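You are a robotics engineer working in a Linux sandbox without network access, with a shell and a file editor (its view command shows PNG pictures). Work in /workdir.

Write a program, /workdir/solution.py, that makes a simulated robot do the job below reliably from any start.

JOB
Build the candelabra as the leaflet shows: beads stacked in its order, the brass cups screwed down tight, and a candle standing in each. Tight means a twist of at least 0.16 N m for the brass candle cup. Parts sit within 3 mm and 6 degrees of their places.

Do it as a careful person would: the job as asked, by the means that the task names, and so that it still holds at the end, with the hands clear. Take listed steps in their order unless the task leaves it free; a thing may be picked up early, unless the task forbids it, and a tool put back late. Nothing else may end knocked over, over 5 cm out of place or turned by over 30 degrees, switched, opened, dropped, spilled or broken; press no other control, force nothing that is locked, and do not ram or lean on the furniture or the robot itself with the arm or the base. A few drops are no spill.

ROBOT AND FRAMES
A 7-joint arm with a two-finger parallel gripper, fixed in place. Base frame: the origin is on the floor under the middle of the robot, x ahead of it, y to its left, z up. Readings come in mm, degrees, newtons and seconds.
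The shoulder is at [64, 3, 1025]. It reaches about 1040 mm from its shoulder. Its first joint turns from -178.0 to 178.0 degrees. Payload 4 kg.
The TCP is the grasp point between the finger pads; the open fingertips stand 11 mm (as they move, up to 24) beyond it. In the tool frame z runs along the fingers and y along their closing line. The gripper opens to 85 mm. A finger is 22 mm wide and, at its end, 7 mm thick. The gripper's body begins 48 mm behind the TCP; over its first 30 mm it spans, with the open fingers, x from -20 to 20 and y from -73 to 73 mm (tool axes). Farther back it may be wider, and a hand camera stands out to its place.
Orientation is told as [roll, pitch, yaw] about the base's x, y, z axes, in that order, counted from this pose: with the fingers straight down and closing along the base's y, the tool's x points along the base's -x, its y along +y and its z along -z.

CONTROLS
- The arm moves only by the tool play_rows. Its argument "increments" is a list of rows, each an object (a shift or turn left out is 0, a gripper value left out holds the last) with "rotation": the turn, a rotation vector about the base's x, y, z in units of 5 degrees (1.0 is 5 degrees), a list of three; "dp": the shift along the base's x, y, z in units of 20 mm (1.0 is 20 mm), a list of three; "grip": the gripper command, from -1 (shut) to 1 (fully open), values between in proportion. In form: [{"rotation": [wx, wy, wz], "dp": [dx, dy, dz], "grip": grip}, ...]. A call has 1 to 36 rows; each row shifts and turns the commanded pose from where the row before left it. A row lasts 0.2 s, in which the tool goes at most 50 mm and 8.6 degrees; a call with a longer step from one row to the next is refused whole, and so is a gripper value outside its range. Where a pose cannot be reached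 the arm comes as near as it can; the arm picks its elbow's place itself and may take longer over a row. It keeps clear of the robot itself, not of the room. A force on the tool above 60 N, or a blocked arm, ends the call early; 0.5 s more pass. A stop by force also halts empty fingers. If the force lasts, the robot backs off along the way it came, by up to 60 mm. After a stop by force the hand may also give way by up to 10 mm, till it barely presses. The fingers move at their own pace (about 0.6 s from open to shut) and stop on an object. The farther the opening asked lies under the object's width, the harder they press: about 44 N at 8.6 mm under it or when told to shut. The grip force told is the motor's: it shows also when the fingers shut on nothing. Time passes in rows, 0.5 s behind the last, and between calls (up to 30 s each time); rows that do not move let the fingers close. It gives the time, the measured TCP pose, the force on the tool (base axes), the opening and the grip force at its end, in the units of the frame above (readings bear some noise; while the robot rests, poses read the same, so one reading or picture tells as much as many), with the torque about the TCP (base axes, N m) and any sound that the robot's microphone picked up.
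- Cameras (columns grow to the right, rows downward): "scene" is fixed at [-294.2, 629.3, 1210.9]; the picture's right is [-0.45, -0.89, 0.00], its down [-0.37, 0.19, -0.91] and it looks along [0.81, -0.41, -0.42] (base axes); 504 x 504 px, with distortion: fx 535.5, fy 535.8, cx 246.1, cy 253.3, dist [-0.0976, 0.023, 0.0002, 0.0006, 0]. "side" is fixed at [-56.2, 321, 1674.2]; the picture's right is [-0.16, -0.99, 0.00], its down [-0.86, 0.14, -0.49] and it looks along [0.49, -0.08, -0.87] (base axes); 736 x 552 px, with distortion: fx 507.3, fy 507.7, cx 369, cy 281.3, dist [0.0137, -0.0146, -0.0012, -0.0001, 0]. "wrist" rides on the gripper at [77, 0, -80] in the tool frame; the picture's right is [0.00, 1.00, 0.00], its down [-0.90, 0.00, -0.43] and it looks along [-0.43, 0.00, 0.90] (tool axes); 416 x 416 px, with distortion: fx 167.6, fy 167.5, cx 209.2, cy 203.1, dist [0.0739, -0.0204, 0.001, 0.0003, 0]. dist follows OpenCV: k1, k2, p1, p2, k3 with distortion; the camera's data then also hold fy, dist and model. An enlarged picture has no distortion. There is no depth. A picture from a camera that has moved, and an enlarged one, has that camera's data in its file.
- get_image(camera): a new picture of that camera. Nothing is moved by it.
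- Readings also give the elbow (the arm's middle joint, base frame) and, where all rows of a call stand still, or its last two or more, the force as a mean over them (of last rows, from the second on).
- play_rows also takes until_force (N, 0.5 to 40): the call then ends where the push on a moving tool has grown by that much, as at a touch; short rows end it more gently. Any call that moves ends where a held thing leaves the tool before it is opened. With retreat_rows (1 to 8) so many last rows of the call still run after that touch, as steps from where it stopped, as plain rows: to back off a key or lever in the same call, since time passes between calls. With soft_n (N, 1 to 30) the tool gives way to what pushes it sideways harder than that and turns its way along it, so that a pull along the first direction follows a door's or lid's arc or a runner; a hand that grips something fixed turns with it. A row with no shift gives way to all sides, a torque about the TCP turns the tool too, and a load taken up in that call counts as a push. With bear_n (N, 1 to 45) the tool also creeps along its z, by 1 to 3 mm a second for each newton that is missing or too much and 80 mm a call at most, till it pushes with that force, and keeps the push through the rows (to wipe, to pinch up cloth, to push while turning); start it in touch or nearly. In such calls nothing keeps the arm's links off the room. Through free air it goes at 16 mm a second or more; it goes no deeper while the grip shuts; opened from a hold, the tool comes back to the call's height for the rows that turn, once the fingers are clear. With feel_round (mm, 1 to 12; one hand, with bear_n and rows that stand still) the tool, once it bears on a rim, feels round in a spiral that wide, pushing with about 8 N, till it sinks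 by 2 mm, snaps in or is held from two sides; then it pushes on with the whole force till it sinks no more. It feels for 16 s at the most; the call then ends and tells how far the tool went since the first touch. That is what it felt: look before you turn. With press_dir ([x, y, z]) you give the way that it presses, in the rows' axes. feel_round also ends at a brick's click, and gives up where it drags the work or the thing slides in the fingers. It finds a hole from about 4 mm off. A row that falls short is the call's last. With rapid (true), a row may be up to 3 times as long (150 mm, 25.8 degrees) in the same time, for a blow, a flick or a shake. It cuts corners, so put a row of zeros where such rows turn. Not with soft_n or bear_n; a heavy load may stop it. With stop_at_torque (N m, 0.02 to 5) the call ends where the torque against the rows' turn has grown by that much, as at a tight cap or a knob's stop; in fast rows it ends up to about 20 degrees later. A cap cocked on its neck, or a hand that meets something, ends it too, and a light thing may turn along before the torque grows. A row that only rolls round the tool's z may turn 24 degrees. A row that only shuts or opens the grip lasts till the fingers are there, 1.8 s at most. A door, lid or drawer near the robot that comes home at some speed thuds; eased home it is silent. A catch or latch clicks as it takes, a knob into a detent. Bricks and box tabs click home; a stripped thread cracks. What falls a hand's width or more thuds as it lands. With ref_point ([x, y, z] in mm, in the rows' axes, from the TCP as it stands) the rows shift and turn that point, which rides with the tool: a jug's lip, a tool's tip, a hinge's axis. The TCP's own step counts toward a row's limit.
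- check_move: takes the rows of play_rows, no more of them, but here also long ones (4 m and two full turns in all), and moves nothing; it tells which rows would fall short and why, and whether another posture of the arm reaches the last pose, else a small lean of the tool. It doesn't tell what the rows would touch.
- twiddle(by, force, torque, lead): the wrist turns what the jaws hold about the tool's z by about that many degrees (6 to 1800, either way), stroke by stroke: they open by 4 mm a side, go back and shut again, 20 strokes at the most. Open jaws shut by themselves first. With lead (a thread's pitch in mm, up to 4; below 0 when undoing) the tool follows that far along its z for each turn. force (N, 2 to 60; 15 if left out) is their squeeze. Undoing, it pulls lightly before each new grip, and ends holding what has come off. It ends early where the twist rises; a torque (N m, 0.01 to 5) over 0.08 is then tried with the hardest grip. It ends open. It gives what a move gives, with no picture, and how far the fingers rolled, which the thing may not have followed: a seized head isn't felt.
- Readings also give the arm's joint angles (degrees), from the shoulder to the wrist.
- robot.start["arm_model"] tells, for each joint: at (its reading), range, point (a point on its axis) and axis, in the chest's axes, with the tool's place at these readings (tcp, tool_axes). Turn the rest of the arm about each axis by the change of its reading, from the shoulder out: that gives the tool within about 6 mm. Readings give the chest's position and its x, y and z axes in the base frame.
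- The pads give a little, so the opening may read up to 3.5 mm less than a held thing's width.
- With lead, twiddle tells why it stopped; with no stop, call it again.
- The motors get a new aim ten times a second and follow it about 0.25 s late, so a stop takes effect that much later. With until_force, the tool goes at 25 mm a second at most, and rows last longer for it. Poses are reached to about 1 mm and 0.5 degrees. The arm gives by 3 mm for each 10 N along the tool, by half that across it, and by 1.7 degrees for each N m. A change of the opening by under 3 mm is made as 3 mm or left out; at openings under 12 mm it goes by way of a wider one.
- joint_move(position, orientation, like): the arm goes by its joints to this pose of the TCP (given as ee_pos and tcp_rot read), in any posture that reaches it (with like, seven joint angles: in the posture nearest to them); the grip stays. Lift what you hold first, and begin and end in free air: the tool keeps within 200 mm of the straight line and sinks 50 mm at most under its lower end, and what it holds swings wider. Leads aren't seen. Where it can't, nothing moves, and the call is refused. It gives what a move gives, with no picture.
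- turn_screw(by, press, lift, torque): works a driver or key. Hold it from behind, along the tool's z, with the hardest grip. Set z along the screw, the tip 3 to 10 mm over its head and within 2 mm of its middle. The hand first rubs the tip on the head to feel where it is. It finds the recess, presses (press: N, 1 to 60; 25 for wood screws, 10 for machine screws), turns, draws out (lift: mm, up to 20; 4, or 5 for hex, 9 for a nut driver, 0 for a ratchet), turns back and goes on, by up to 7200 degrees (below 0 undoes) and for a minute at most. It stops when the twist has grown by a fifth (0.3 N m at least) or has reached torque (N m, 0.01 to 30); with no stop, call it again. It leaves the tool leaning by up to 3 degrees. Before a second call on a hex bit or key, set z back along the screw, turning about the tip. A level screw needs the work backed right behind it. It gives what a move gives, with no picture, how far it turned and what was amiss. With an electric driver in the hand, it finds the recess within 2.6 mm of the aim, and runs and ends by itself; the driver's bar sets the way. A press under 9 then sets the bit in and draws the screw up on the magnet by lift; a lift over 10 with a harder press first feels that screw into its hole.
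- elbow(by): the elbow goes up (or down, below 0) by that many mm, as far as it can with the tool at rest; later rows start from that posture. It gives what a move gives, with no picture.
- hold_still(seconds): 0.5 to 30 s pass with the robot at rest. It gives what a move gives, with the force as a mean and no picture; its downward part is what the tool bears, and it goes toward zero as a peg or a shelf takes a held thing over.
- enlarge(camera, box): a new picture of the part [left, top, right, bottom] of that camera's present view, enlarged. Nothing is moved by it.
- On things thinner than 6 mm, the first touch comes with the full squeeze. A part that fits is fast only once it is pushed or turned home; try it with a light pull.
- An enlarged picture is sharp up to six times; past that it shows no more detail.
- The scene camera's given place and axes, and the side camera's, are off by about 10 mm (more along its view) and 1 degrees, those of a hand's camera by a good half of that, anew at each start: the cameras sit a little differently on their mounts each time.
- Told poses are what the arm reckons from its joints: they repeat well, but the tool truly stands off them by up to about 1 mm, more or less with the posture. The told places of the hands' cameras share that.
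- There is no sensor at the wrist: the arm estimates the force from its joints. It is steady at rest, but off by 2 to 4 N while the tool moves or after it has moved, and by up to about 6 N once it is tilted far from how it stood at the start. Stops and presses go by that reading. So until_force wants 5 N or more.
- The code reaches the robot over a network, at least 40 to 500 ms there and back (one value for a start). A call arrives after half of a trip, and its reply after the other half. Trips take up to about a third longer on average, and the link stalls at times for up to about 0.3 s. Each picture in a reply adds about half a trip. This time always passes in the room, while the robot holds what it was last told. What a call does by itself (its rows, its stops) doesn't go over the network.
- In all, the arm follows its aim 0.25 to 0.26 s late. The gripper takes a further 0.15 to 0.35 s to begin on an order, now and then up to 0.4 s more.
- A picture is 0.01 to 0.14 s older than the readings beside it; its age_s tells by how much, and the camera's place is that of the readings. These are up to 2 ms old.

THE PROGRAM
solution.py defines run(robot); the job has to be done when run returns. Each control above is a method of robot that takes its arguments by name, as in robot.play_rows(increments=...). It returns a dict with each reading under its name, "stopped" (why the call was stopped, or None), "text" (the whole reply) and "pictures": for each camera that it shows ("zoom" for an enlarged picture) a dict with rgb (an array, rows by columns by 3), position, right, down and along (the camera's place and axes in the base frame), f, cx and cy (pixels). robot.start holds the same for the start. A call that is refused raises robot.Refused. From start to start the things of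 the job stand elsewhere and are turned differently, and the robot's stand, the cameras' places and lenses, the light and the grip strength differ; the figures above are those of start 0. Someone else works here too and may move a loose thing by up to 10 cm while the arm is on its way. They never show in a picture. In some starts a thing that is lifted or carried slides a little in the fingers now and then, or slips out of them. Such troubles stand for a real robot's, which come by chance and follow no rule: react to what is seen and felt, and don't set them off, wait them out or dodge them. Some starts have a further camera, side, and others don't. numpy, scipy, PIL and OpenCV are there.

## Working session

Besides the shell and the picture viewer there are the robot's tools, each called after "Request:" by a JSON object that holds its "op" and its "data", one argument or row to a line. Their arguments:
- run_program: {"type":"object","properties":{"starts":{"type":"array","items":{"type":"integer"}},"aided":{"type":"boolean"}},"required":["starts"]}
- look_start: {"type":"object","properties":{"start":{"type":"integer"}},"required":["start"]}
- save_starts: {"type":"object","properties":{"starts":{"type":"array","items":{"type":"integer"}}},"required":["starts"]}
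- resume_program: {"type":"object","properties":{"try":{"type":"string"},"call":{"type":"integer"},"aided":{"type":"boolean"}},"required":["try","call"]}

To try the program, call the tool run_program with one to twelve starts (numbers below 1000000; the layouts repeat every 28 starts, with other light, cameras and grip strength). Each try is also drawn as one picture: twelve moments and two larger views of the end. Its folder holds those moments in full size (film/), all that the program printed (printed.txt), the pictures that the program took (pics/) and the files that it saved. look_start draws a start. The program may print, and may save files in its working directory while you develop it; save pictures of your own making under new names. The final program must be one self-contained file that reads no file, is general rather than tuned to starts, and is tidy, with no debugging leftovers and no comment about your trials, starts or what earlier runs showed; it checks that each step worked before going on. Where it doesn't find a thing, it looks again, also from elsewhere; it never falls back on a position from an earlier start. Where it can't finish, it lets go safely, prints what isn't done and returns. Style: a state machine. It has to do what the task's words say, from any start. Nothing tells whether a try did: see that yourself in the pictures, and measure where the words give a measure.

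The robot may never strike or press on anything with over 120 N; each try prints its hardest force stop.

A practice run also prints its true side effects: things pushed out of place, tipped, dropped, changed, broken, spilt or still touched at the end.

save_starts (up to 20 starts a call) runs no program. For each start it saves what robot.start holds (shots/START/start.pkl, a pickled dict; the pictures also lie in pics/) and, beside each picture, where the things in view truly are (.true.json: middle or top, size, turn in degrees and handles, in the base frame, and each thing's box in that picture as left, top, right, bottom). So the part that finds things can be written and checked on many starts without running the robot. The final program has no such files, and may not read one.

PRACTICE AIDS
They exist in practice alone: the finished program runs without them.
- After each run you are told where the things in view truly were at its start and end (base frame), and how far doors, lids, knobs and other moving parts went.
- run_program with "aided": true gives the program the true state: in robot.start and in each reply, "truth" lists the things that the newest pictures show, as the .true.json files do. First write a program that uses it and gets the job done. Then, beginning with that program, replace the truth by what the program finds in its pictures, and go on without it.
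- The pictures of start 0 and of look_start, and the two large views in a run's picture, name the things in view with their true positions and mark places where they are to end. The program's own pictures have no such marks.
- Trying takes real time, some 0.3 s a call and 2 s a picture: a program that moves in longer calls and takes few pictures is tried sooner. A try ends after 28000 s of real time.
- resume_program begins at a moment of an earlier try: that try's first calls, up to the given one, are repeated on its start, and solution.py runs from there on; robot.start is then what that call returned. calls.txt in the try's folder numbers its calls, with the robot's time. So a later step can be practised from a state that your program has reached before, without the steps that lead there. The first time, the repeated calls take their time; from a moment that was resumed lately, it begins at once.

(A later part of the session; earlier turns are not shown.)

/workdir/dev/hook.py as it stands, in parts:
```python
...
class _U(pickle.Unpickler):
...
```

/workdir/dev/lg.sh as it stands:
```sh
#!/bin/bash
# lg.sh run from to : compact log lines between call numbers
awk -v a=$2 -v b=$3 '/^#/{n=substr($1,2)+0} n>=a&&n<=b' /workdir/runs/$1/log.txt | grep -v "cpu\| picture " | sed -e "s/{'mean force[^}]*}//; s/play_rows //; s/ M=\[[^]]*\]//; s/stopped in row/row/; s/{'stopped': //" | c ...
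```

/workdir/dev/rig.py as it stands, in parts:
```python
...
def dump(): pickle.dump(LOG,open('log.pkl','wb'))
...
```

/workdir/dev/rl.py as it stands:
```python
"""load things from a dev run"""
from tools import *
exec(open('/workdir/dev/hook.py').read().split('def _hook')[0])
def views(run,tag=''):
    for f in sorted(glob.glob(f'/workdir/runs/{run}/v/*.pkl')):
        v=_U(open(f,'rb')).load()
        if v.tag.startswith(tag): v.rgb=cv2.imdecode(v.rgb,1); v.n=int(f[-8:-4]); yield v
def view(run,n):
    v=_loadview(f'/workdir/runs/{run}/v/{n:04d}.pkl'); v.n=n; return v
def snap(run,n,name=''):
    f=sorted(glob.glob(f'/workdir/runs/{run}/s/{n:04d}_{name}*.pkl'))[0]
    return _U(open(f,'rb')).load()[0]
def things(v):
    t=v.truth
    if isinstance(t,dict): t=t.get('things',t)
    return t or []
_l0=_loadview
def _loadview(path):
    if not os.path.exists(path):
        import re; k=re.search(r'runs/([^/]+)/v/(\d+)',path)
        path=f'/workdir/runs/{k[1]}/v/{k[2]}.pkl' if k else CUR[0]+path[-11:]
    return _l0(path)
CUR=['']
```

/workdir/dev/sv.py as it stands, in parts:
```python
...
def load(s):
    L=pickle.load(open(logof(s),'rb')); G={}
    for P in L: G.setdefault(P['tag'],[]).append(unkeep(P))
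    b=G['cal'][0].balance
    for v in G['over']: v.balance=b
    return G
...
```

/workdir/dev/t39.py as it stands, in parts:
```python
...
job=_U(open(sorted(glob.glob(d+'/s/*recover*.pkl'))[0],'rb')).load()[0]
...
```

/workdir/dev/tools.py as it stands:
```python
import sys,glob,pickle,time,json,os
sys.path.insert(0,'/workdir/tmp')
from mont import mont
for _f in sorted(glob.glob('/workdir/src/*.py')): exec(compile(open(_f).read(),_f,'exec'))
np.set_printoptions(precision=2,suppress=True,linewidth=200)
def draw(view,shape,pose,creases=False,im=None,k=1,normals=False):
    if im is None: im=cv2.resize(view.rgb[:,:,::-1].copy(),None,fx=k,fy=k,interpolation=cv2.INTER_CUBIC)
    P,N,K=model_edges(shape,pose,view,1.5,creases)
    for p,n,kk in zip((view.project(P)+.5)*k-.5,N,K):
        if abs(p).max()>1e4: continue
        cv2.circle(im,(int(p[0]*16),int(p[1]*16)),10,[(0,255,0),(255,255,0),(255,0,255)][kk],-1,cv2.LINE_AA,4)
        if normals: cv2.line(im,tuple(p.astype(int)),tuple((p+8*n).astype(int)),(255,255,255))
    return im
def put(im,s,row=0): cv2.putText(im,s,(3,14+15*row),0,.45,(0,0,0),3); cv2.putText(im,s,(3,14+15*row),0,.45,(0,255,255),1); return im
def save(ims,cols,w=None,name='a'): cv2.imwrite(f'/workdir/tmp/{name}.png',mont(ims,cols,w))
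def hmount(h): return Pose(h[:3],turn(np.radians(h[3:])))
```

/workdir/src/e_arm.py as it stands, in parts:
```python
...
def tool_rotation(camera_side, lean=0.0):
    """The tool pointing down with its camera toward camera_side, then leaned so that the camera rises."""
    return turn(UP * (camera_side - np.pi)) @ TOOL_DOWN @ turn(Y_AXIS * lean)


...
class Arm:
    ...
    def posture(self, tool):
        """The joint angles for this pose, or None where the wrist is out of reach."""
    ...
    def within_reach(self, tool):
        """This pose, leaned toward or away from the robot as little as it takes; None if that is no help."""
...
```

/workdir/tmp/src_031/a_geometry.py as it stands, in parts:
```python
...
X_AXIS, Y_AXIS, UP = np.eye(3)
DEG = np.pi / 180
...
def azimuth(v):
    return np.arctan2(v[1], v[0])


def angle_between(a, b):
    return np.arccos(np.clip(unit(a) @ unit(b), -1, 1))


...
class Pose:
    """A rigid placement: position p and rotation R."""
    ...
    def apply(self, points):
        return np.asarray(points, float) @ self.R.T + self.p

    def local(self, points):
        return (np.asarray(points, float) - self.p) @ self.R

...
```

```bash
cd /workdir && cat src/h_base.py; cat src/g_world.py
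```

```text
# ----------------------------------------------------------------------------- the base and the camera's mount

ENOUGH_MATCHES = 15


def features(image, mask):
    """The places and descriptors of the SIFT features in an image that runs from 0 to 1."""
    sift = cv2.SIFT_create(contrastThreshold=0.03, enable_precise_upscale=True)
    keys, looks = sift.detectAndCompute(np.uint8(255 * np.clip(image, 0, 1)), np.uint8(mask))
    return np.array([key.pt for key in keys]).reshape(-1, 2), looks


def flat_matches(first, second, tolerance):
    """The indices of those features of two images that match and lie on one plane."""
    none = np.zeros((2, 0), int)
    if min(len(first[0]), len(second[0])) < ENOUGH_MATCHES:
        return none
    pairs = np.array([(a.queryIdx, a.trainIdx) for a, b in cv2.BFMatcher().knnMatch(first[1], second[1], k=2)
                      if a.distance < 0.75 * b.distance], int).reshape(-1, 2)
    pairs = pairs[np.unique(pairs[:, 1], return_index=True)[1]]
    if len(pairs) < ENOUGH_MATCHES:
        return none
    _, agree = cv2.findHomography(first[0][pairs[:, 0]], second[0][pairs[:, 1]], cv2.RANSAC, tolerance)
    return pairs[agree.ravel() > 0].T if agree.sum() >= ENOUGH_MATCHES else none


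def most_likely(misses, count):
    """The unknowns that keep themselves and misses(x) small, all in standard deviations; outliers count little."""
    return least_squares(lambda x: np.r_[2 * np.arcsinh(misses(x) / 2), x], np.zeros(count)).x


def laid_on(chart, view):
    """The view's brightness laid on the chart, and which cells it sees."""
    pixels = view.project(chart.points)
    grey = view.rgb.mean(-1, dtype=np.float32)
    return sample(grey / np.percentile(grey, 99), pixels), view.sees(pixels)


def flecks(view, base, margin):
    """The features on and round the base's top: their cells, descriptors and pixels in the view."""
    chart = Chart(base, BASE_SIZE[0] / 2 + margin, 0.6)
    image, seen = laid_on(chart, view)
    cells, looks = features(image, seen & on_base(base.local(chart.points), margin))
    return cells, looks, view.project(chart.point(cells))


def calibrate(views, base, ruler=None):
    """Find the camera's mount and the plane of the base's top, which make its flecks fall on each other.

    ruler holds the feet of the outer rods as the views now place them; their true distance is known.
    Each view may stand a little off its told pose; the views are left at their best poses.
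    """
    found = [flecks(view, base, 25.0) for view in views]
    anchor = max(found, key=lambda own: sum(flat_matches(own, other, 1.2).size for other in found if other is not own))
    pixels = np.full((len(views), len(anchor[0]), 2), np.nan)
    for row, own in zip(pixels, found):
        mine, theirs = flat_matches(own, anchor, 1.2)
        row[theirs] = own[2][mine]
    pixels = pixels[:, np.isfinite(pixels[..., 0]).sum(0) >= 3]
    if ruler is not None:
        pixels = np.concatenate([[view.project(ruler) for view in views], pixels], 1)
    seen = np.isfinite(pixels[..., 0])
    if (seen.sum(1) >= 25).sum() < 4:
        raise Trouble("the base's pattern isn't seen well enough")
    scale = np.r_[[8.0] * 3, [0.02] * 3, 20, 0.2, 0.2, ([0.4] * 3 + [0.06 * DEG] * 3) * len(views)]

    def arrange(x):
        x = x * scale
        mount = Pose().nudged(x[:6])
        for view, error in zip(views, x[9:].reshape(-1, 6)):
            view.pose = (view.told @ mount).nudged(error)
        return mount, base.nudged(np.r_[0, 0, x[6:9], 0])

    def misses(x):
        top = arrange(x)[1]
        points = np.nanmean([view.on_plane(own, top.p, top.axis) for view, own in zip(views, pixels)], 0)
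        stretch = 0.0 if ruler is None else norm(points[0] - points[1]) - (RODS["medium"][0] - RODS["short"][0])
        return np.r_[([view.project(points) for view in views] - pixels)[seen].ravel() / 0.25, stretch / 0.1]

    return arrange(most_likely(misses, len(scale)))


def fit_base(views, top):
    """The pose of the base in the plane of top, from its bare rods."""
    chart = Chart(top, 180, 1.0)
    rough, _ = chart.best_row(chart.column(views, "brass", (30, 45, 60, 70)), RODS["medium"][0], 4.0,
                              np.arange(-15, 15.1, 0.75) * DEG)
    guesses = [rough @ Pose(R=turn(UP * yaw)) for yaw in (0, np.pi)]
    fit = best_fit(ROD_SET, "brass", guesses, views, lambda guess: stiffness(guess, 50, 0.05, 0.02 * DEG, 1), reach=3.0)
    if fit.support < 0.4:
        raise Trouble("the rods aren't seen")
    return fit.pose


def outer_feet(views, base):
    """Where the two outer rods stand on the base, each measured by itself."""
    prior = stiffness(base, 50, 0.01, 1e-5, 1e-5)
    return np.array([refine(Solid(piece), "brass", base, views, (1.5, 1, 1, 0.8), prior).pose.apply([place, 0, 0])
                     for piece, (place, _) in zip(ROD_SET.pieces, RODS.values()) if place])


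class Pattern:
    """The flecks on the base's top, by which one picture tells where the base is."""

    def __init__(self, views, base):
        chart = Chart(base, BASE_SIZE[0] / 2, 0.6)
        layers = np.ma.array([np.ma.array(image, mask=~seen) for image, seen in (laid_on(chart, v) for v in views)])
        self.flecks = features(np.ma.median(layers, 0).filled(0), on_base(base.local(chart.points), -2))
        self.points, self.base = base.local(chart.point(self.flecks[0])), base

    def locate(self, views, base, margin, slack):
        """The base's pose, sought within margin of this one; slack is how far it may have risen, in mm."""
        sights = []
        for view in views:
            own = flecks(view, base, margin)
            mine, theirs = flat_matches(own, self.flecks, 1.5)
            if len(mine):
                sights.append((view, own[2][mine], self.points[theirs]))
        if not sights:
            return None
        scale = np.array([100, 100, slack, slack / 500, slack / 500, 1])

        def misses(x):
            pose = base.nudged(x * scale)
            return np.concatenate([(view.project(pose.apply(points)) - pixels).ravel() / 0.5
                                   for view, pixels, points in sights])

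        return base.nudged(most_likely(misses, 6) * scale)

# ----------------------------------------------------------------------------- what stands on the table

@dataclass(eq=False)
class Part:
    name: str
    shape: Shape
    colour: str
    pose: Pose = None       # where it was last seen; None while it is held or lost
    trust: float = 0.0      # how much of its outline was seen there
    placed: bool = False


def slab(size, depth, step=5.0):
    """Points on the top and the sides of a block whose top is centred on the origin."""
    points = grid(spaced(-size[0] / 2, size[0] / 2, step), spaced(-size[1] / 2, size[1] / 2, step),
                  spaced(-depth, 0, step))
    return points[(points[:, 2] == 0) | (abs(points[:, :2]) == np.array(size) / 2).any(1)]


def on_base(points, margin=0.0):
    """Which of these points (in the base's own frame) lie within its rounded outline."""
    straight = (BASE_SIZE[0] - BASE_SIZE[1]) / 2
    return np.hypot(np.maximum(abs(points[..., 0]) - straight, 0), points[..., 1]) < BASE_SIZE[1] / 2 + margin


class World:
    """The poses of the things: of a part's centre, else of a top's middle. The mat's y points away from the robot."""

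    def __init__(self):
        self.mat = self.base = self.rack = self.leaflet = None
        self.parts = [Part(f"{colour} {name}", BEADS[name], colour) for _, colour, name in THREADING]
        self.parts += [Part("cup", CUP, "gold") for _ in RODS] + [Part("candle", CANDLE, "wax") for _ in RODS]

    def tip(self, rod):
        return self.base @ Pose([RODS[rod][0], 0, RODS[rod][1]])

    def floor(self, points, margin=0.0):
        """The height of the mat or the table under these points."""
        over_mat = (abs(self.mat.local(points)[..., :2]) < np.array(MAT_SIZE) / 2 + margin).all(-1)
        return self.mat.p[2] - MAT_THICKNESS * ~over_mat

    def ground(self, points):
        """The height of what a loose part would lie on at these points."""
        local = self.base.local(points)
        return np.where(on_base(local), points[..., 2] - local[..., 2] / self.base.axis[2], self.floor(points))

    def level_with(self, part):
        """Take the floor's height from a part that stands flat on it; the arm's reckoning varies with its posture."""
        foot = part.pose.apply(part.shape.corners)[:, 2].min()
        gap = foot - self.floor(part.pose.p)
        if abs(part.pose.axis[2]) > np.cos(3 * DEG) and abs(gap) < 2.5 and part.shape is not CANDLE:
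            self.mat = self.mat.shifted(UP * (part.pose.p[2] - part.shape.top - self.floor(part.pose.p)))

    def rack_places(self):
        return [self.rack @ Pose([k * RACK_PITCH, 0, -RACK_DEPTH - CANDLE.bottom]) for k in (-1, 0, 1)]

    def in_rack(self, points):
        if not self.rack:
            return np.zeros(points.shape[:-1], bool)
        local = self.rack.local(points)
        return (abs(local[..., :2]) < np.array(RACK_SIZE) / 2).all(-1) & (local[..., 2] < 3)

    def obstacles(self, without=None):
        clouds = [part.pose.apply(part.shape.skin) for part in self.parts if part.pose and part is not without]
        if self.base:
            block = grid(spaced(-155, 155, 5), spaced(-40, 40, 5), [0, -8, -16, -24])
            block = block[on_base(block, 1.5) & ((block[:, 2] == 0) | ~on_base(block, -4))]
            clouds += [self.base.apply(block)] + [self.tip(rod).apply(ring(4, -depth, 5)) for rod in RODS
                                                  for depth in spaced(0, RODS[rod][1], 4)]
        if self.rack:
            clouds.append(self.rack.apply(slab(RACK_SIZE, RACK_HEIGHT)))
        if self.leaflet:
            clouds.append(self.leaflet.apply(slab(LEAFLET_SIZE, 0.0, 10.0)))
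        return np.concatenate(clouds + [np.zeros((0, 3))])


class Room:
    """Tells how far the hand stays from everything else; load is a held part's corners in the tool frame."""

    def __init__(self, world, without=None, load=None):
        self.world, self.points, self.load = world, world.obstacles(without), load

    def clearance(self, tool, opening):
        low, high = hand_boxes(opening)
        if self.load is not None:
            low, high = np.r_[low, [self.load.min(0)]], np.r_[high, [self.load.max(0)]]
        corners = tool.apply(box_corners(low, high))
        near = self.points[((self.points > corners.min(0) - 30) & (self.points < corners.max(0) + 30)).all(1)]
        return min(30.0, self.headroom(corners) + 4, TABLE_REACH - abs(self.world.mat.local(corners)[:, 0]).max(),
                   box_distance(tool.local(near), low, high))

    def headroom(self, points):
        """How far the points stay above the mat and the table."""
        return (points[:, 2] - self.world.floor(points, 3.0)).min()

    def off_the_floor(self, tool, opening, gap):
        """The pose, raised if need be so that the hand stays gap above the floor."""
        return tool.shifted(UP * max(0, gap - self.headroom(tool.apply(box_corners(*hand_boxes(opening))))))

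    def gripping(self, tool, width, opening):
        """The clearance while the jaws go between these two openings; the fingertips may skim the floor."""
        if self.headroom(tool.apply(box_corners(*hand_boxes(width)))) < 1.0:
            return 0.0
        return min(self.clearance(tool, opening), self.clearance(tool, width))

    def blocking(self, eye, point):
        """How many points of other things lie about the line of sight from eye to point."""
        way = unit(eye - point)
        along = (self.points - point) @ way
        return np.sum((along > 15) & (norm(self.points - point - along[:, None] * way) < 18))
```

```bash
cd /workdir && ls runs/038_start134/pics | head; cat runs/038_start134/pics/000_scene.json | head -60; ls shots | tr '\n' ' '
```

```text
000_scene.json
000_scene.png
000_side.json
000_side.png
000_wrist.json
000_wrist.png
004_wrist.json
004_wrist.png
006_wrist.json
006_wrist.png
{"position": [-772.6, 703.1, 1119.9], "right": [-0.3092, -0.951, 0.0], "down": [-0.1741, 0.0566, -0.9831], "along": [0.9349, -0.304, -0.1831], "f": 613.4, "cx": 246.1, "cy": 253.3, "fy": 613.8, "dist": [-0.0976, 0.023, 0.0002, 0.0006, 0], "model": "radial", "age_s": 0.12}0 1 10 11 12 13 14 15 16 17 18 19 2 20 21 22 23 24 25 26 27 3 4 5 6 7 8 9 
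```

View /workdir/runs/038_start134/film/07_109s.png

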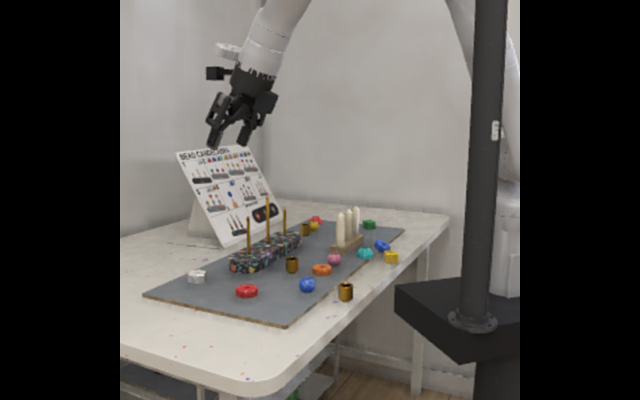

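```bash
cd /workdir && cat > dev/t51.py <<'E'
from rl import *
from rl import _U
import re
seen={}
for d in sorted(glob.glob('/workdir/runs/03[1-8]_*'),reverse=True):
    L=int(d.split('start')[1])%28
    if L in seen: continue
    fs=sorted(glob.glob(d+'/s/*_choose.pkl'))
    if not fs: continue
    CUR[0]=d
    try: job=_U(open(fs[0],'rb')).load()[0]
    except Exception as e: print(d,e); continue
    seen[L]=(job.world.mat,job.world.leaflet,job.arm,d)
pickle.dump({L:(m.p,m.R,l.p,l.R) for L,(m,l,a,d) in seen.items()},open('/workdir/tmp/mats.pkl','wb'))
for L in sorted(seen):
    mat,leaf,arm,d=seen[L]
    fw=tool_rotation(azimuth(mat.R[:,1]),50*DEG)
    out=[]
    for x in (170,0,-170):
        for y in range(0,300,20):
            p=arm.within_reach(Pose(mat.apply([x,y,420]),fw))
            if p and arm.posture(p)[1]>8*DEG: break
        q=arm.posture(p)/DEG
        out.append(f'y{y} lean{angle_between(p.axis,-UP)/DEG:.0f} q{np.round(q[[0,1,4,5]]).astype(int)}')
    print(L,'sh',mat.local(arm.shoulder)[:2].round(),'az',round(azimuth(mat.R[:,1])/DEG),'leaf',mat.local(leaf.p).round(),*out)
E
cd dev && python3 t51.py
```

```text
0 sh [-161. -517.] az 46 leaf [ 93. 334. 133.] y0 lean50 q[ -4  17 -47  53] y60 lean50 q[ 20  10 -35  35] y100 lean50 q[47 10  2 27]
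1 sh [-220. -559.] az 47 leaf [-45. 369. 133.] y0 lean50 q[ -3  27 -45  57] y0 lean50 q[ 13  11 -42  41] y40 lean50 q[ 39   8 -13  27]
2 sh [-192. -521.] az 45 leaf [-45. 340. 133.] y0 lean50 q[ -7  21 -47  55] y40 lean50 q[ 14  10 -40  38] y80 lean50 q[42  8 -6 27]
3 sh [-212. -493.] az 47 leaf [-48. 318. 133.] y0 lean50 q[-10  21 -48  58] y40 lean50 q[ 11   8 -43  41] y120 lean50 q[ 40  10 -11  27]
4 sh [ -93. -520.] az 45 leaf [-14. 330. 133.] y0 lean50 q[  2  11 -46  46] y80 lean50 q[ 31   9 -23  29] y80 lean50 q[57  9 20 29]
5 sh [-195. -571.] az 45 leaf [ 54. 331. 133.] y0 lean50 q[ -2  26 -44  54] y0 lean50 q[ 15  11 -39  38] y40 lean50 q[42  9 -6 27]
6 sh [-242. -492.] az 45 leaf [ 50. 309. 133.] y0 lean50 q[-13  24 -48  61] y20 lean50 q[  4   8 -46  45] y120 lean50 q[ 34  10 -17  29]
7 sh [ -29. -516.] az 0 leaf [-39. 295. 133.] y40 lean50 q[-32  10 -40  39] y100 lean50 q[-5 10 -7 27] y60 lean50 q[22  8 32 33]
8 sh [-110. -586.] az 44 leaf [ 34. 345. 133.] y0 lean50 q[  5  19 -42  46] y0 lean50 q[ 26   8 -27  31] y20 lean50 q[53  9 15 28]
9 sh [ -37. -513.] az 46 leaf [ 38. 339. 133.] y40 lean50 q[ 12  10 -41  40] y100 lean50 q[40 10 -9 27] y80 lean50 q[66 10 30 32]
10 sh [ -35. -507.] az 41 leaf [-18. 332. 133.] y40 lean50 q[  7   9 -42  40] y100 lean50 q[35  9 -9 27] y80 lean50 q[62  9 31 32]
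11 sh [ -45. -522.] az 45 leaf [ 19. 297. 133.] y20 lean50 q[ 10   9 -43  41] y80 lean50 q[ 38   8 -12  27] y60 lean50 q[65  8 30 32]
12 sh [ -22. -557.] az 46 leaf [137. 345. 133.] y0 lean50 q[ 15   9 -40  38] y60 lean50 q[43 10 -6 27] y20 lean50 q[70  9 33 34]
13 sh [ -97. -594.] az 47 leaf [-21. 315. 133.] y0 lean50 q[ 10  19 -41  44] y0 lean50 q[ 32   9 -24  30] y20 lean50 q[58 11 18 29]
14 sh [-143. -572.] az 45 leaf [-32. 313. 133.] y0 lean50 q[  2  21 -44  49] y20 lean50 q[ 23  10 -32  33] y40 lean50 q[49 10  7 27]
15 sh [-190. -571.] az 45 leaf [-46. 344. 133.] y0 lean50 q[ -2  25 -44  53] y0 lean50 q[ 15  11 -39  37] y40 lean50 q[42  9 -5 27]
16 sh [-129. -522.] az 45 leaf [-30. 353. 133.] y0 lean50 q[ -1  15 -47  50] y60 lean50 q[ 25   9 -30  32] y80 lean50 q[52  8 11 27]
17 sh [ -47. -558.] az 46 leaf [-86. 354. 133.] y0 lean50 q[ 12  11 -42  40] y40 lean50 q[ 38   8 -13  27] y40 lean50 q[64 10 28 31]
18 sh [-141. -523.] az 45 leaf [ 80. 306. 133.] y0 lean50 q[ -2  16 -47  51] y60 lean50 q[ 23   9 -32  33] y80 lean50 q[50  8  8 27]
19 sh [ -45. -571.] az 45 leaf [ 56. 365. 133.] y0 lean50 q[ 13  12 -40  40] y40 lean50 q[ 38  10 -11  27] y20 lean50 q[65  9 29 32]
20 sh [ -93. -571.] az 45 leaf [-28. 345. 133.] y0 lean50 q[  7  16 -43  44] y20 lean50 q[ 30   8 -23  29] y40 lean50 q[57 10 19 29]
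21 sh [-209. -528.] az 46 leaf [-49. 286. 133.] y0 lean50 q[ -7  23 -47  57] y20 lean50 q[ 12   9 -42  40] y80 lean50 q[ 40   9 -10  27]
22 sh [ -28. -509.] az 46 leaf [154. 317. 133.] y40 lean50 q[ 14   9 -41  39] y100 lean50 q[42  9 -7 27] y80 lean50 q[69 10 32 33]
23 sh [ -79. -473.] az 47 leaf [-51. 326. 133.] y40 lean50 q[  5   9 -46  45] y140 lean50 q[ 36  11 -19  29] y120 lean50 q[62  8 23 29]
24 sh [-231. -480.] az 47 leaf [-115.  311.  133.] y0 lean50 q[-12  22 -49  61] y40 lean50 q[  8   8 -45  43] y120 lean50 q[ 37   9 -16  28]
25 sh [ -85. -575.] az 45 leaf [-19. 316. 133.] y0 lean50 q[  8  16 -42  43] y20 lean50 q[ 32   9 -21  29] y20 lean50 q[59  9 22 29]
26 sh [-102. -512.] az 48 leaf [ -8. 349. 133.] y0 lean50 q[  3  11 -47  48] y80 lean50 q[ 32   9 -25  30] y100 lean50 q[58 10 17 28]
27 sh [  15. -458.] az -1 leaf [ 36. 300. 133.] y120 lean50 q[-25   9 -34  34] y160 lean50 q[ 2 10  4 27] y100 lean50 q[29  9 39 37]
```

```bash
cd /workdir && cat src/b_kit.py; grep -n "yellow cube" runs/038_start118/log.txt | head -30; cat runs/038_start118/printed.txt | cut -c1-200 | head -60
```

```text
# ----------------------------------------------------------------------------- the kit

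class Solid:
    """A rigid thing made of convex pieces, each given by its corners."""

    sides, holes = 0, ()

    def __init__(self, *pieces):
        self.pieces, self.corners = pieces, np.concatenate(pieces)
        self.size = norm(self.corners).max()


class Shape(Solid):
    """A convex part, given by its outline (radius, z) about its bore; sides > 0 makes a prism.

    holes are (radius, z, facing, dark) circles, seen from the end that they face.
    grip_band is the stretch of z where the jaws can take it; flips tells whether its ends are alike.
    rests are the tilts of its bore, in degrees, at which it can lie on a table.
    pivot is the z about which it can rock once it is at its place.
    """

    def __init__(self, outline, grip_band, sides=0, holes=(), flips=True, rests=(0, 90), pivot=0.0):
        self.outline, self.pivot = np.array(outline, float), pivot
        self.grip_band, self.sides, self.holes, self.flips, self.rests = grip_band, sides, holes, flips, rests
        self.bottom, self.top = self.outline[0, 1], self.outline[-1, 1]
        self.width = 2 * self.outline[:, 0].max()
        count, phase = (sides, np.pi / sides) if sides else (40, 0.0)
        self.radius = self.width / 2 / np.cos(phase)
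        self.rings = [ring(r / np.cos(phase), z, count, phase) for r, z in self.outline]
        super().__init__(np.concatenate(self.rings))
        self.skin = self.surface(4.0)

    def surface(self, step):
        """Points spread over the surface, as a round body."""
        points = []
        outline = np.r_[[[0, self.bottom]], self.outline * [2 * self.radius / self.width, 1], [[0, self.top]]]
        for a, b in zip(outline, outline[1:]):
            for t in spaced(0, 1, step / norm(b - a))[1:]:
                r, z = a + (b - a) * t
                points.append(ring(r, z, max(1, int(2 * np.pi * r / step))))
        return np.concatenate(points)


def bead_shape(outline, grip_band, sides=0, **more):
    depth = outline[-1][1] - 1.6
    return Shape(outline, grip_band, sides, [(4.6, depth, 1, True), (4.6, -depth, -1, True)], **more)


CONE = bead_shape([(21.2, -12), (22, -11), (22, -3.8), (11, 12)], (-11, -4), flips=False, rests=(0, 90, 125, 180))
BALL = bead_shape([(np.sqrt(17.5 ** 2 - z * z), z) for z in np.linspace(-14, 14, 11)], (-3, 3))
DISC = bead_shape([(21.5, -8), (23, -3.5), (23, 3.5), (21.5, 8)], (-4, 4))
CUBE = bead_shape([(14, -13), (15, -12), (15, 12), (14, 13)], (-12, 12), 4)
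HEXAGON = bead_shape([(18, -10), (19, -9), (19, 9), (18, 10)], (-9, 9), 6)
CUP = Shape([(9, -17), (14.45, -11.5), (14.45, 16.4), (13.8, 17)], (-6, 16),
            holes=[(11.4, 16, 1, False), (11.4, -3.3, 1, False), (4, -17, -1, True)], flips=False, rests=(0, 90, 180))
CANDLE = Shape([(10, -52), (11, -50.5), (11, 42), (8.6, 47), (3.3, 51.5)], (8, 42), flips=False, pivot=-42.0)
CANDLE.skin = np.r_[CANDLE.skin, [[0, 0, 57], [0, 0, 62]]]     # the wick
CUP_DEPTH, THREAD_PITCH = 20.3, 1.25

BEADS = {"cone": CONE, "ball": BALL, "disc": DISC, "cube": CUBE, "hexagon": HEXAGON}

# Each rod's place along the base and its height.
RODS = {"short": (-100.0, 75.0), "medium": (100.0, 93.0), "tall": (0.0, 125.0)}

ROD_SET = Solid(*[np.r_[ring(4, 0, 16), ring(4, height - 1, 16), ring(3.2, height, 16)] + place * X_AXIS
                  for place, height in RODS.values()])

ROD_END = Shape([(8, -10), (8, 10)], (-8, 8))     # with room round it

# The leaflet's steps 2 to 6.
THREADING = [
    ("short", "teal", "cone"), ("tall", "purple", "hexagon"), ("medium", "red", "cone"),
    ("short", "yellow", "ball"), ("tall", "pink", "ball"), ("medium", "yellow", "cube"),
    ("short", "red", "disc"), ("tall", "green", "cube"), ("medium", "blue", "disc"),
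    ("tall", "orange", "disc"), ("medium", "white", "hexagon"),
    ("tall", "blue", "ball"),
]

BASE_SIZE, BASE_HEIGHT = (310.0, 80.0), 32.0
MAT_SIZE, MAT_THICKNESS = (800.0, 340.0), 10.0
RACK_SIZE, RACK_HEIGHT, RACK_DEPTH, RACK_PITCH = (162.0, 42.0), 20.0, 16.0, 55.0
LEAFLET_SIZE, LEAFLET_LEAN = (470.0, 330.0), 60 * DEG
TABLE_REACH = 575.0     # the hand keeps within this of the mat's middle, along the mat

# Hue in degrees, its tolerance, the least and the most saturation; white has no hue.
# Gold is brass together with its highlights and shadows.
COLOURS = {
    "red": (358, 9, 0.42, 1), "orange": (22, 9, 0.45, 1), "brass": (39, 13, 0.36, 1), "yellow": (49, 9, 0.40, 1),
    "green": (128, 22, 0.25, 1), "teal": (178, 17, 0.28, 1), "blue": (222, 14, 0.36, 1),
    "purple": (270, 17, 0.25, 1), "pink": (335, 13, 0.20, 1),
    "gold": (46, 18, 0.2, 1), "wax": (46, 15, 0.095, 0.195), "wood": (38, 14, 0.10, 0.36), "white": None,
}
57:  . stock yellow cube 0.98 85.85 [453.28  94.83 761.05] [0.01 0.02 1.  ]
319:--- look yellow cube on the medium rod (call 163, t 297.4)
321:#165 picture look yellow cube
323:#167 picture look yellow cube
324:  . stock yellow cube 0.98 90.5 [453.87  94.97 762.81] [-0.02 -0.01  1.  ]
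327:--- pick yellow cube on the medium rod (call 167, t 303.4)
330:#169 picture pick yellow cube
337:--- carry yellow cube on the medium rod (call 173, t 317.0)
339:#175 picture carry yellow cube
341:#176 picture carry yellow cube
344:--- thread yellow cube on the medium rod (call 176, t 320.4)
351:--- let_go yellow cube on the medium rod (call 180, t 328.6)
355:--- check yellow cube on the medium rod (call 182, t 331.7)
356:#184 picture check yellow cube
357:#184 picture check yellow cube
360:--- choose yellow cube on the medium rod (call 184, t 331.7)
[56] pick, teal cone on the short rod: it has been moved
[60] look, teal cone on the short rod: it has been moved
done: teal cone on the short rod
done: purple hexagon on the tall rod
done: red cone on the medium rod
done: yellow ball on the short rod
done: pink ball on the tall rod
done: yellow cube on the medium rod
[195] carry, red disc on the short rod: stopped in row 1: the held thing left the tool; the commanded pose is now the measured one
done: red disc on the short rod
[231] carry, green cube on the tall rod: stopped in row 6: the held thing left the tool; the commanded pose is now the measured one
[246] carry, green cube on the tall rod: stopped in row 15: the held thing left the tool; the commanded pose is now the measured one
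done: green cube on the tall rod
done: blue disc on the medium rod
[308] carry, orange disc on the tall rod: stopped in row 5: the held thing left the tool; the commanded pose is now the measured one
done: orange disc on the tall rod
done: white hexagon on the medium rod
done: blue ball on the tall rod
done: cup on the short rod
done: cup on the medium rod
done: cup on the tall rod
done: candle on the short rod
done: candle on the medium rod
done: candle on the tall rod
The candelabra is built.
t 1549.2 calls 940 cpu 152
```

```bash
cd /workdir && grep -n "def fit_seated" -A45 src/i_find.py; grep -n "^--- check\|^--- inspect" runs/038_start118/log.txt; dev/lg.sh 038_start118 167 186 200
```

```text
199:def fit_seated(shape, colour, seat, views, heights=(0,)):
200-    """The part's pose if the views show it on the seat's axis at about one of these heights, else None."""
201-    def hidden(view, points):
202-        in_cup = (shape is CANDLE) & (seat.local(points)[:, 2] < shape.bottom + CUP_DEPTH + 6)
203-        return behind_hand(view, points) | in_cup
204-
205-    def prior(guess):
206-        return pivoted(*stiffness(guess, 0.3, 3.0, 1 * DEG, 20 * DEG if shape.sides else 1e-3), shape.pivot)
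207-
208-    spins = np.array([0, 1, -1]) * 2 * np.pi / 3 / shape.sides if shape.sides else [0.0]
209-    guesses = [seat @ Pose(UP * height, turn(UP * spin)) for height in heights for spin in spins]
210-    fit = best_fit(shape, colour, guesses, views, prior, hidden, 4.0)
211-    note('seated', fit.support, fit.pose.offset_from(seat) / [1, 1, 1, DEG, DEG, DEG])
212-    return fit.pose if fit.support > 0.35 else None
213-
214-
215-def in_place(shape, pose, seat, leeway):
216-    """Whether a part at this pose is within 3 mm of its seat, and tilted or turned by less than leeway."""
217-    local = seat.inverse() @ pose
218-    spin = wrap(azimuth(local.R[:, 0]), 2 * np.pi / shape.sides) if shape.sides else 0.0
219-    pivot = UP * shape.pivot
220-    return norm(local.apply(pivot) - pivot) < 3 and max(angle_between(local.axis, UP), abs(spin)) < leeway
143:--- check teal cone on the short rod (call 79, t 153.7)
184:--- check purple hexagon on the tall rod (call 99, t 193.8)
227:--- check red cone on the medium rod (call 120, t 231.0)
269:--- check yellow ball on the short rod (call 140, t 262.1)
313:--- check pink ball on the tall rod (call 162, t 297.4)
355:--- check yellow cube on the medium rod (call 182, t 331.7)
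433:--- check red disc on the short rod (call 218, t 388.4)
555:--- check green cube on the tall rod (call 274, t 499.9)
600:--- check blue disc on the medium rod (call 295, t 534.8)
678:--- check orange disc on the tall rod (call 331, t 601.7)
721:--- check white hexagon on the medium rod (call 352, t 635.0)
763:--- check blue ball on the tall rod (call 373, t 669.7)
938:--- check cup on the short rod (call 505, t 883.4)
1115:--- check cup on the medium rod (call 638, t 1105.3)
1440:--- check cup on the tall rod (call 875, t 1443.5)
1484:--- check candle on the short rod (call 895, t 1478.5)
1527:--- check candle on the medium rod (call 915, t 1512.1)
1570:--- check candle on the tall rod (call 936, t 1544.7)
1576:--- inspect None (call 937, t 1544.7)
  . stock yellow cube 0.98 90.5 [453.87  94.97 762.81] [-0.02 -0.01  1.  ]
  . stock candle 1.0 35.84 [556.52  80.13 804.62] [-0.02  0.01  1.  ]
--- pick yellow cube on the medium rod (call 167, t 303.4)
  . grasp 0.83 0.0 [ 0.    0.   12.71] 69.0
#168 8 t=309.6 p=[452.8, 94.6, 825.8] r=[-0.1, 1.1, -145.2] F=[-0.6, -0.6, 0.4] w=46.4 g=0.0 q=[0, 32, -18, 113, 15, 36, 7]  
  . confirm 1.0 [453.94  95.05 762.67] [ 0.07  0.08 -0.14 -0.17 -0.16  0.11]
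#170 1 t=310.5 p=[452.7, 94.7, 825.9] r=[0.6, 0.9, -145.2] F=[-0.1, -0.3, -0.4] w=46.4 g=0.2 q=[1, 32, -18, 113, 16, 37, 6]  
#171 13 t=314.4 p=[454.5, 94.1, 776.1] r=[0.6, 0.9, -145.1] F=[-0.3, 1.5, -0.9] w=46.4 g=0.1 q=[3, 38, -14, 115, 19, 28, 4]  {'until_force': 9.0}
#172 1 t=315.8 p=[454.6, 94.1, 776.2] r=[0.6, 0.9, -145.1] F=[-0.2, 1.2, -0.3] w=30.0 g=28.8 q=[4, 38, -14, 115, 19, 29, 4]  
#173 3 t=317.0 p=[454.3, 94.3, 811.9] r=[0.6, 0.9, -145.2] F=[0.5, 0.7, -1.5] w=30.0 g=28.6 q=[2, 33, -16, 113, 16, 34, 6]  
--- carry yellow cube on the medium rod (call 173, t 317.0)
#174 13 t=320.4 p=[701.7, 162.7, 921.2] r=[-0.1, 0.0, -134.6] F=[-0.9, 1.0, 0.8] w=30.0 g=29.1 q=[9, 57, -18, 39, 15, 86, 25]  
  . held 62 0.77 [-0.2  0.1  0.  -0.1] 62 0.77 [-0.2  0.1  0.  -0.1] 63 0.77 [-0.5  0.1  0.4 -0.1] 62 0.77 [-0.5  0.1  0.4 -0.2]
  . base [ 0.11  0.2   0.07 -0.02 -0.02  0.03]
--- thread yellow cube on the medium rod (call 176, t 320.4)
#177 2 t=322.0 p=[701.4, 163.1, 904.1] r=[-0.1, -0.1, -134.6] F=[0.8, 0.0, 0.2] w=30.0 g=28.2 q=[9, 58, -18, 41, 15, 83, 25]  
#178 1 t=322.8 p=[701.9, 163.8, 905.6] r=[-0.1, 0.0, -134.2] F=[0.5, 0.3, -1.4] w=30.0 g=29.0 q=[9, 58, -18, 41, 15, 83, 25]  
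#179 10 t=325.4 p=[701.5, 163.9, 893.7] r=[-0.1, 0.0, -134.1] F=[0.4, 1.1, 1.2] w=30.0 g=28.3 q=[9, 58, -18, 42, 16, 82, 25]  {'until_force': 6.0}
  . entered 6.77
#180 13 t=328.6 p=[701.7, 164.2, 834.8] r=[0.0, 0.1, -134.6] F=[-1.4, -0.3, 4.8] w=30.0 g=28.7 q=[8, 61, -17, 48, 16, 73, 24]  {'until_force': 8.0}
--- let_go yellow cube on the medium rod (call 180, t 328.6)
#181 1 t=330.2 p=[701.7, 164.2, 834.8] r=[0.0, 0.0, -134.6] F=[0.6, 0.5, 0.0] w=41.2 g=0.1 q=[8, 61, -17, 48, 16, 74, 24]  
#182 4 t=331.7 p=[700.9, 164.1, 919.9] r=[0.1, 0.3, -134.5] F=[-0.8, -0.2, -1.0] w=41.2 g=0.1 q=[9, 57, -18, 40, 15, 84, 25]  
--- check yellow cube on the medium rod (call 182, t 331.7)
  . seated 0.93 [-0.03  0.06  0.5  -0.16  0.08 -0.17]
--- choose yellow cube on the medium rod (call 184, t 331.7)
--- look red disc on the short rod (call 184, t 331.7)
#185 14 t=336.3 p=[333.8, 194.5, 881.8] r=[0.1, 0.0, -144.6] F=[0.9, 1.4, 0.3] w=85.2 g=0.0 q=[19, 19, -20, 120, 10, 42, -10]  
```

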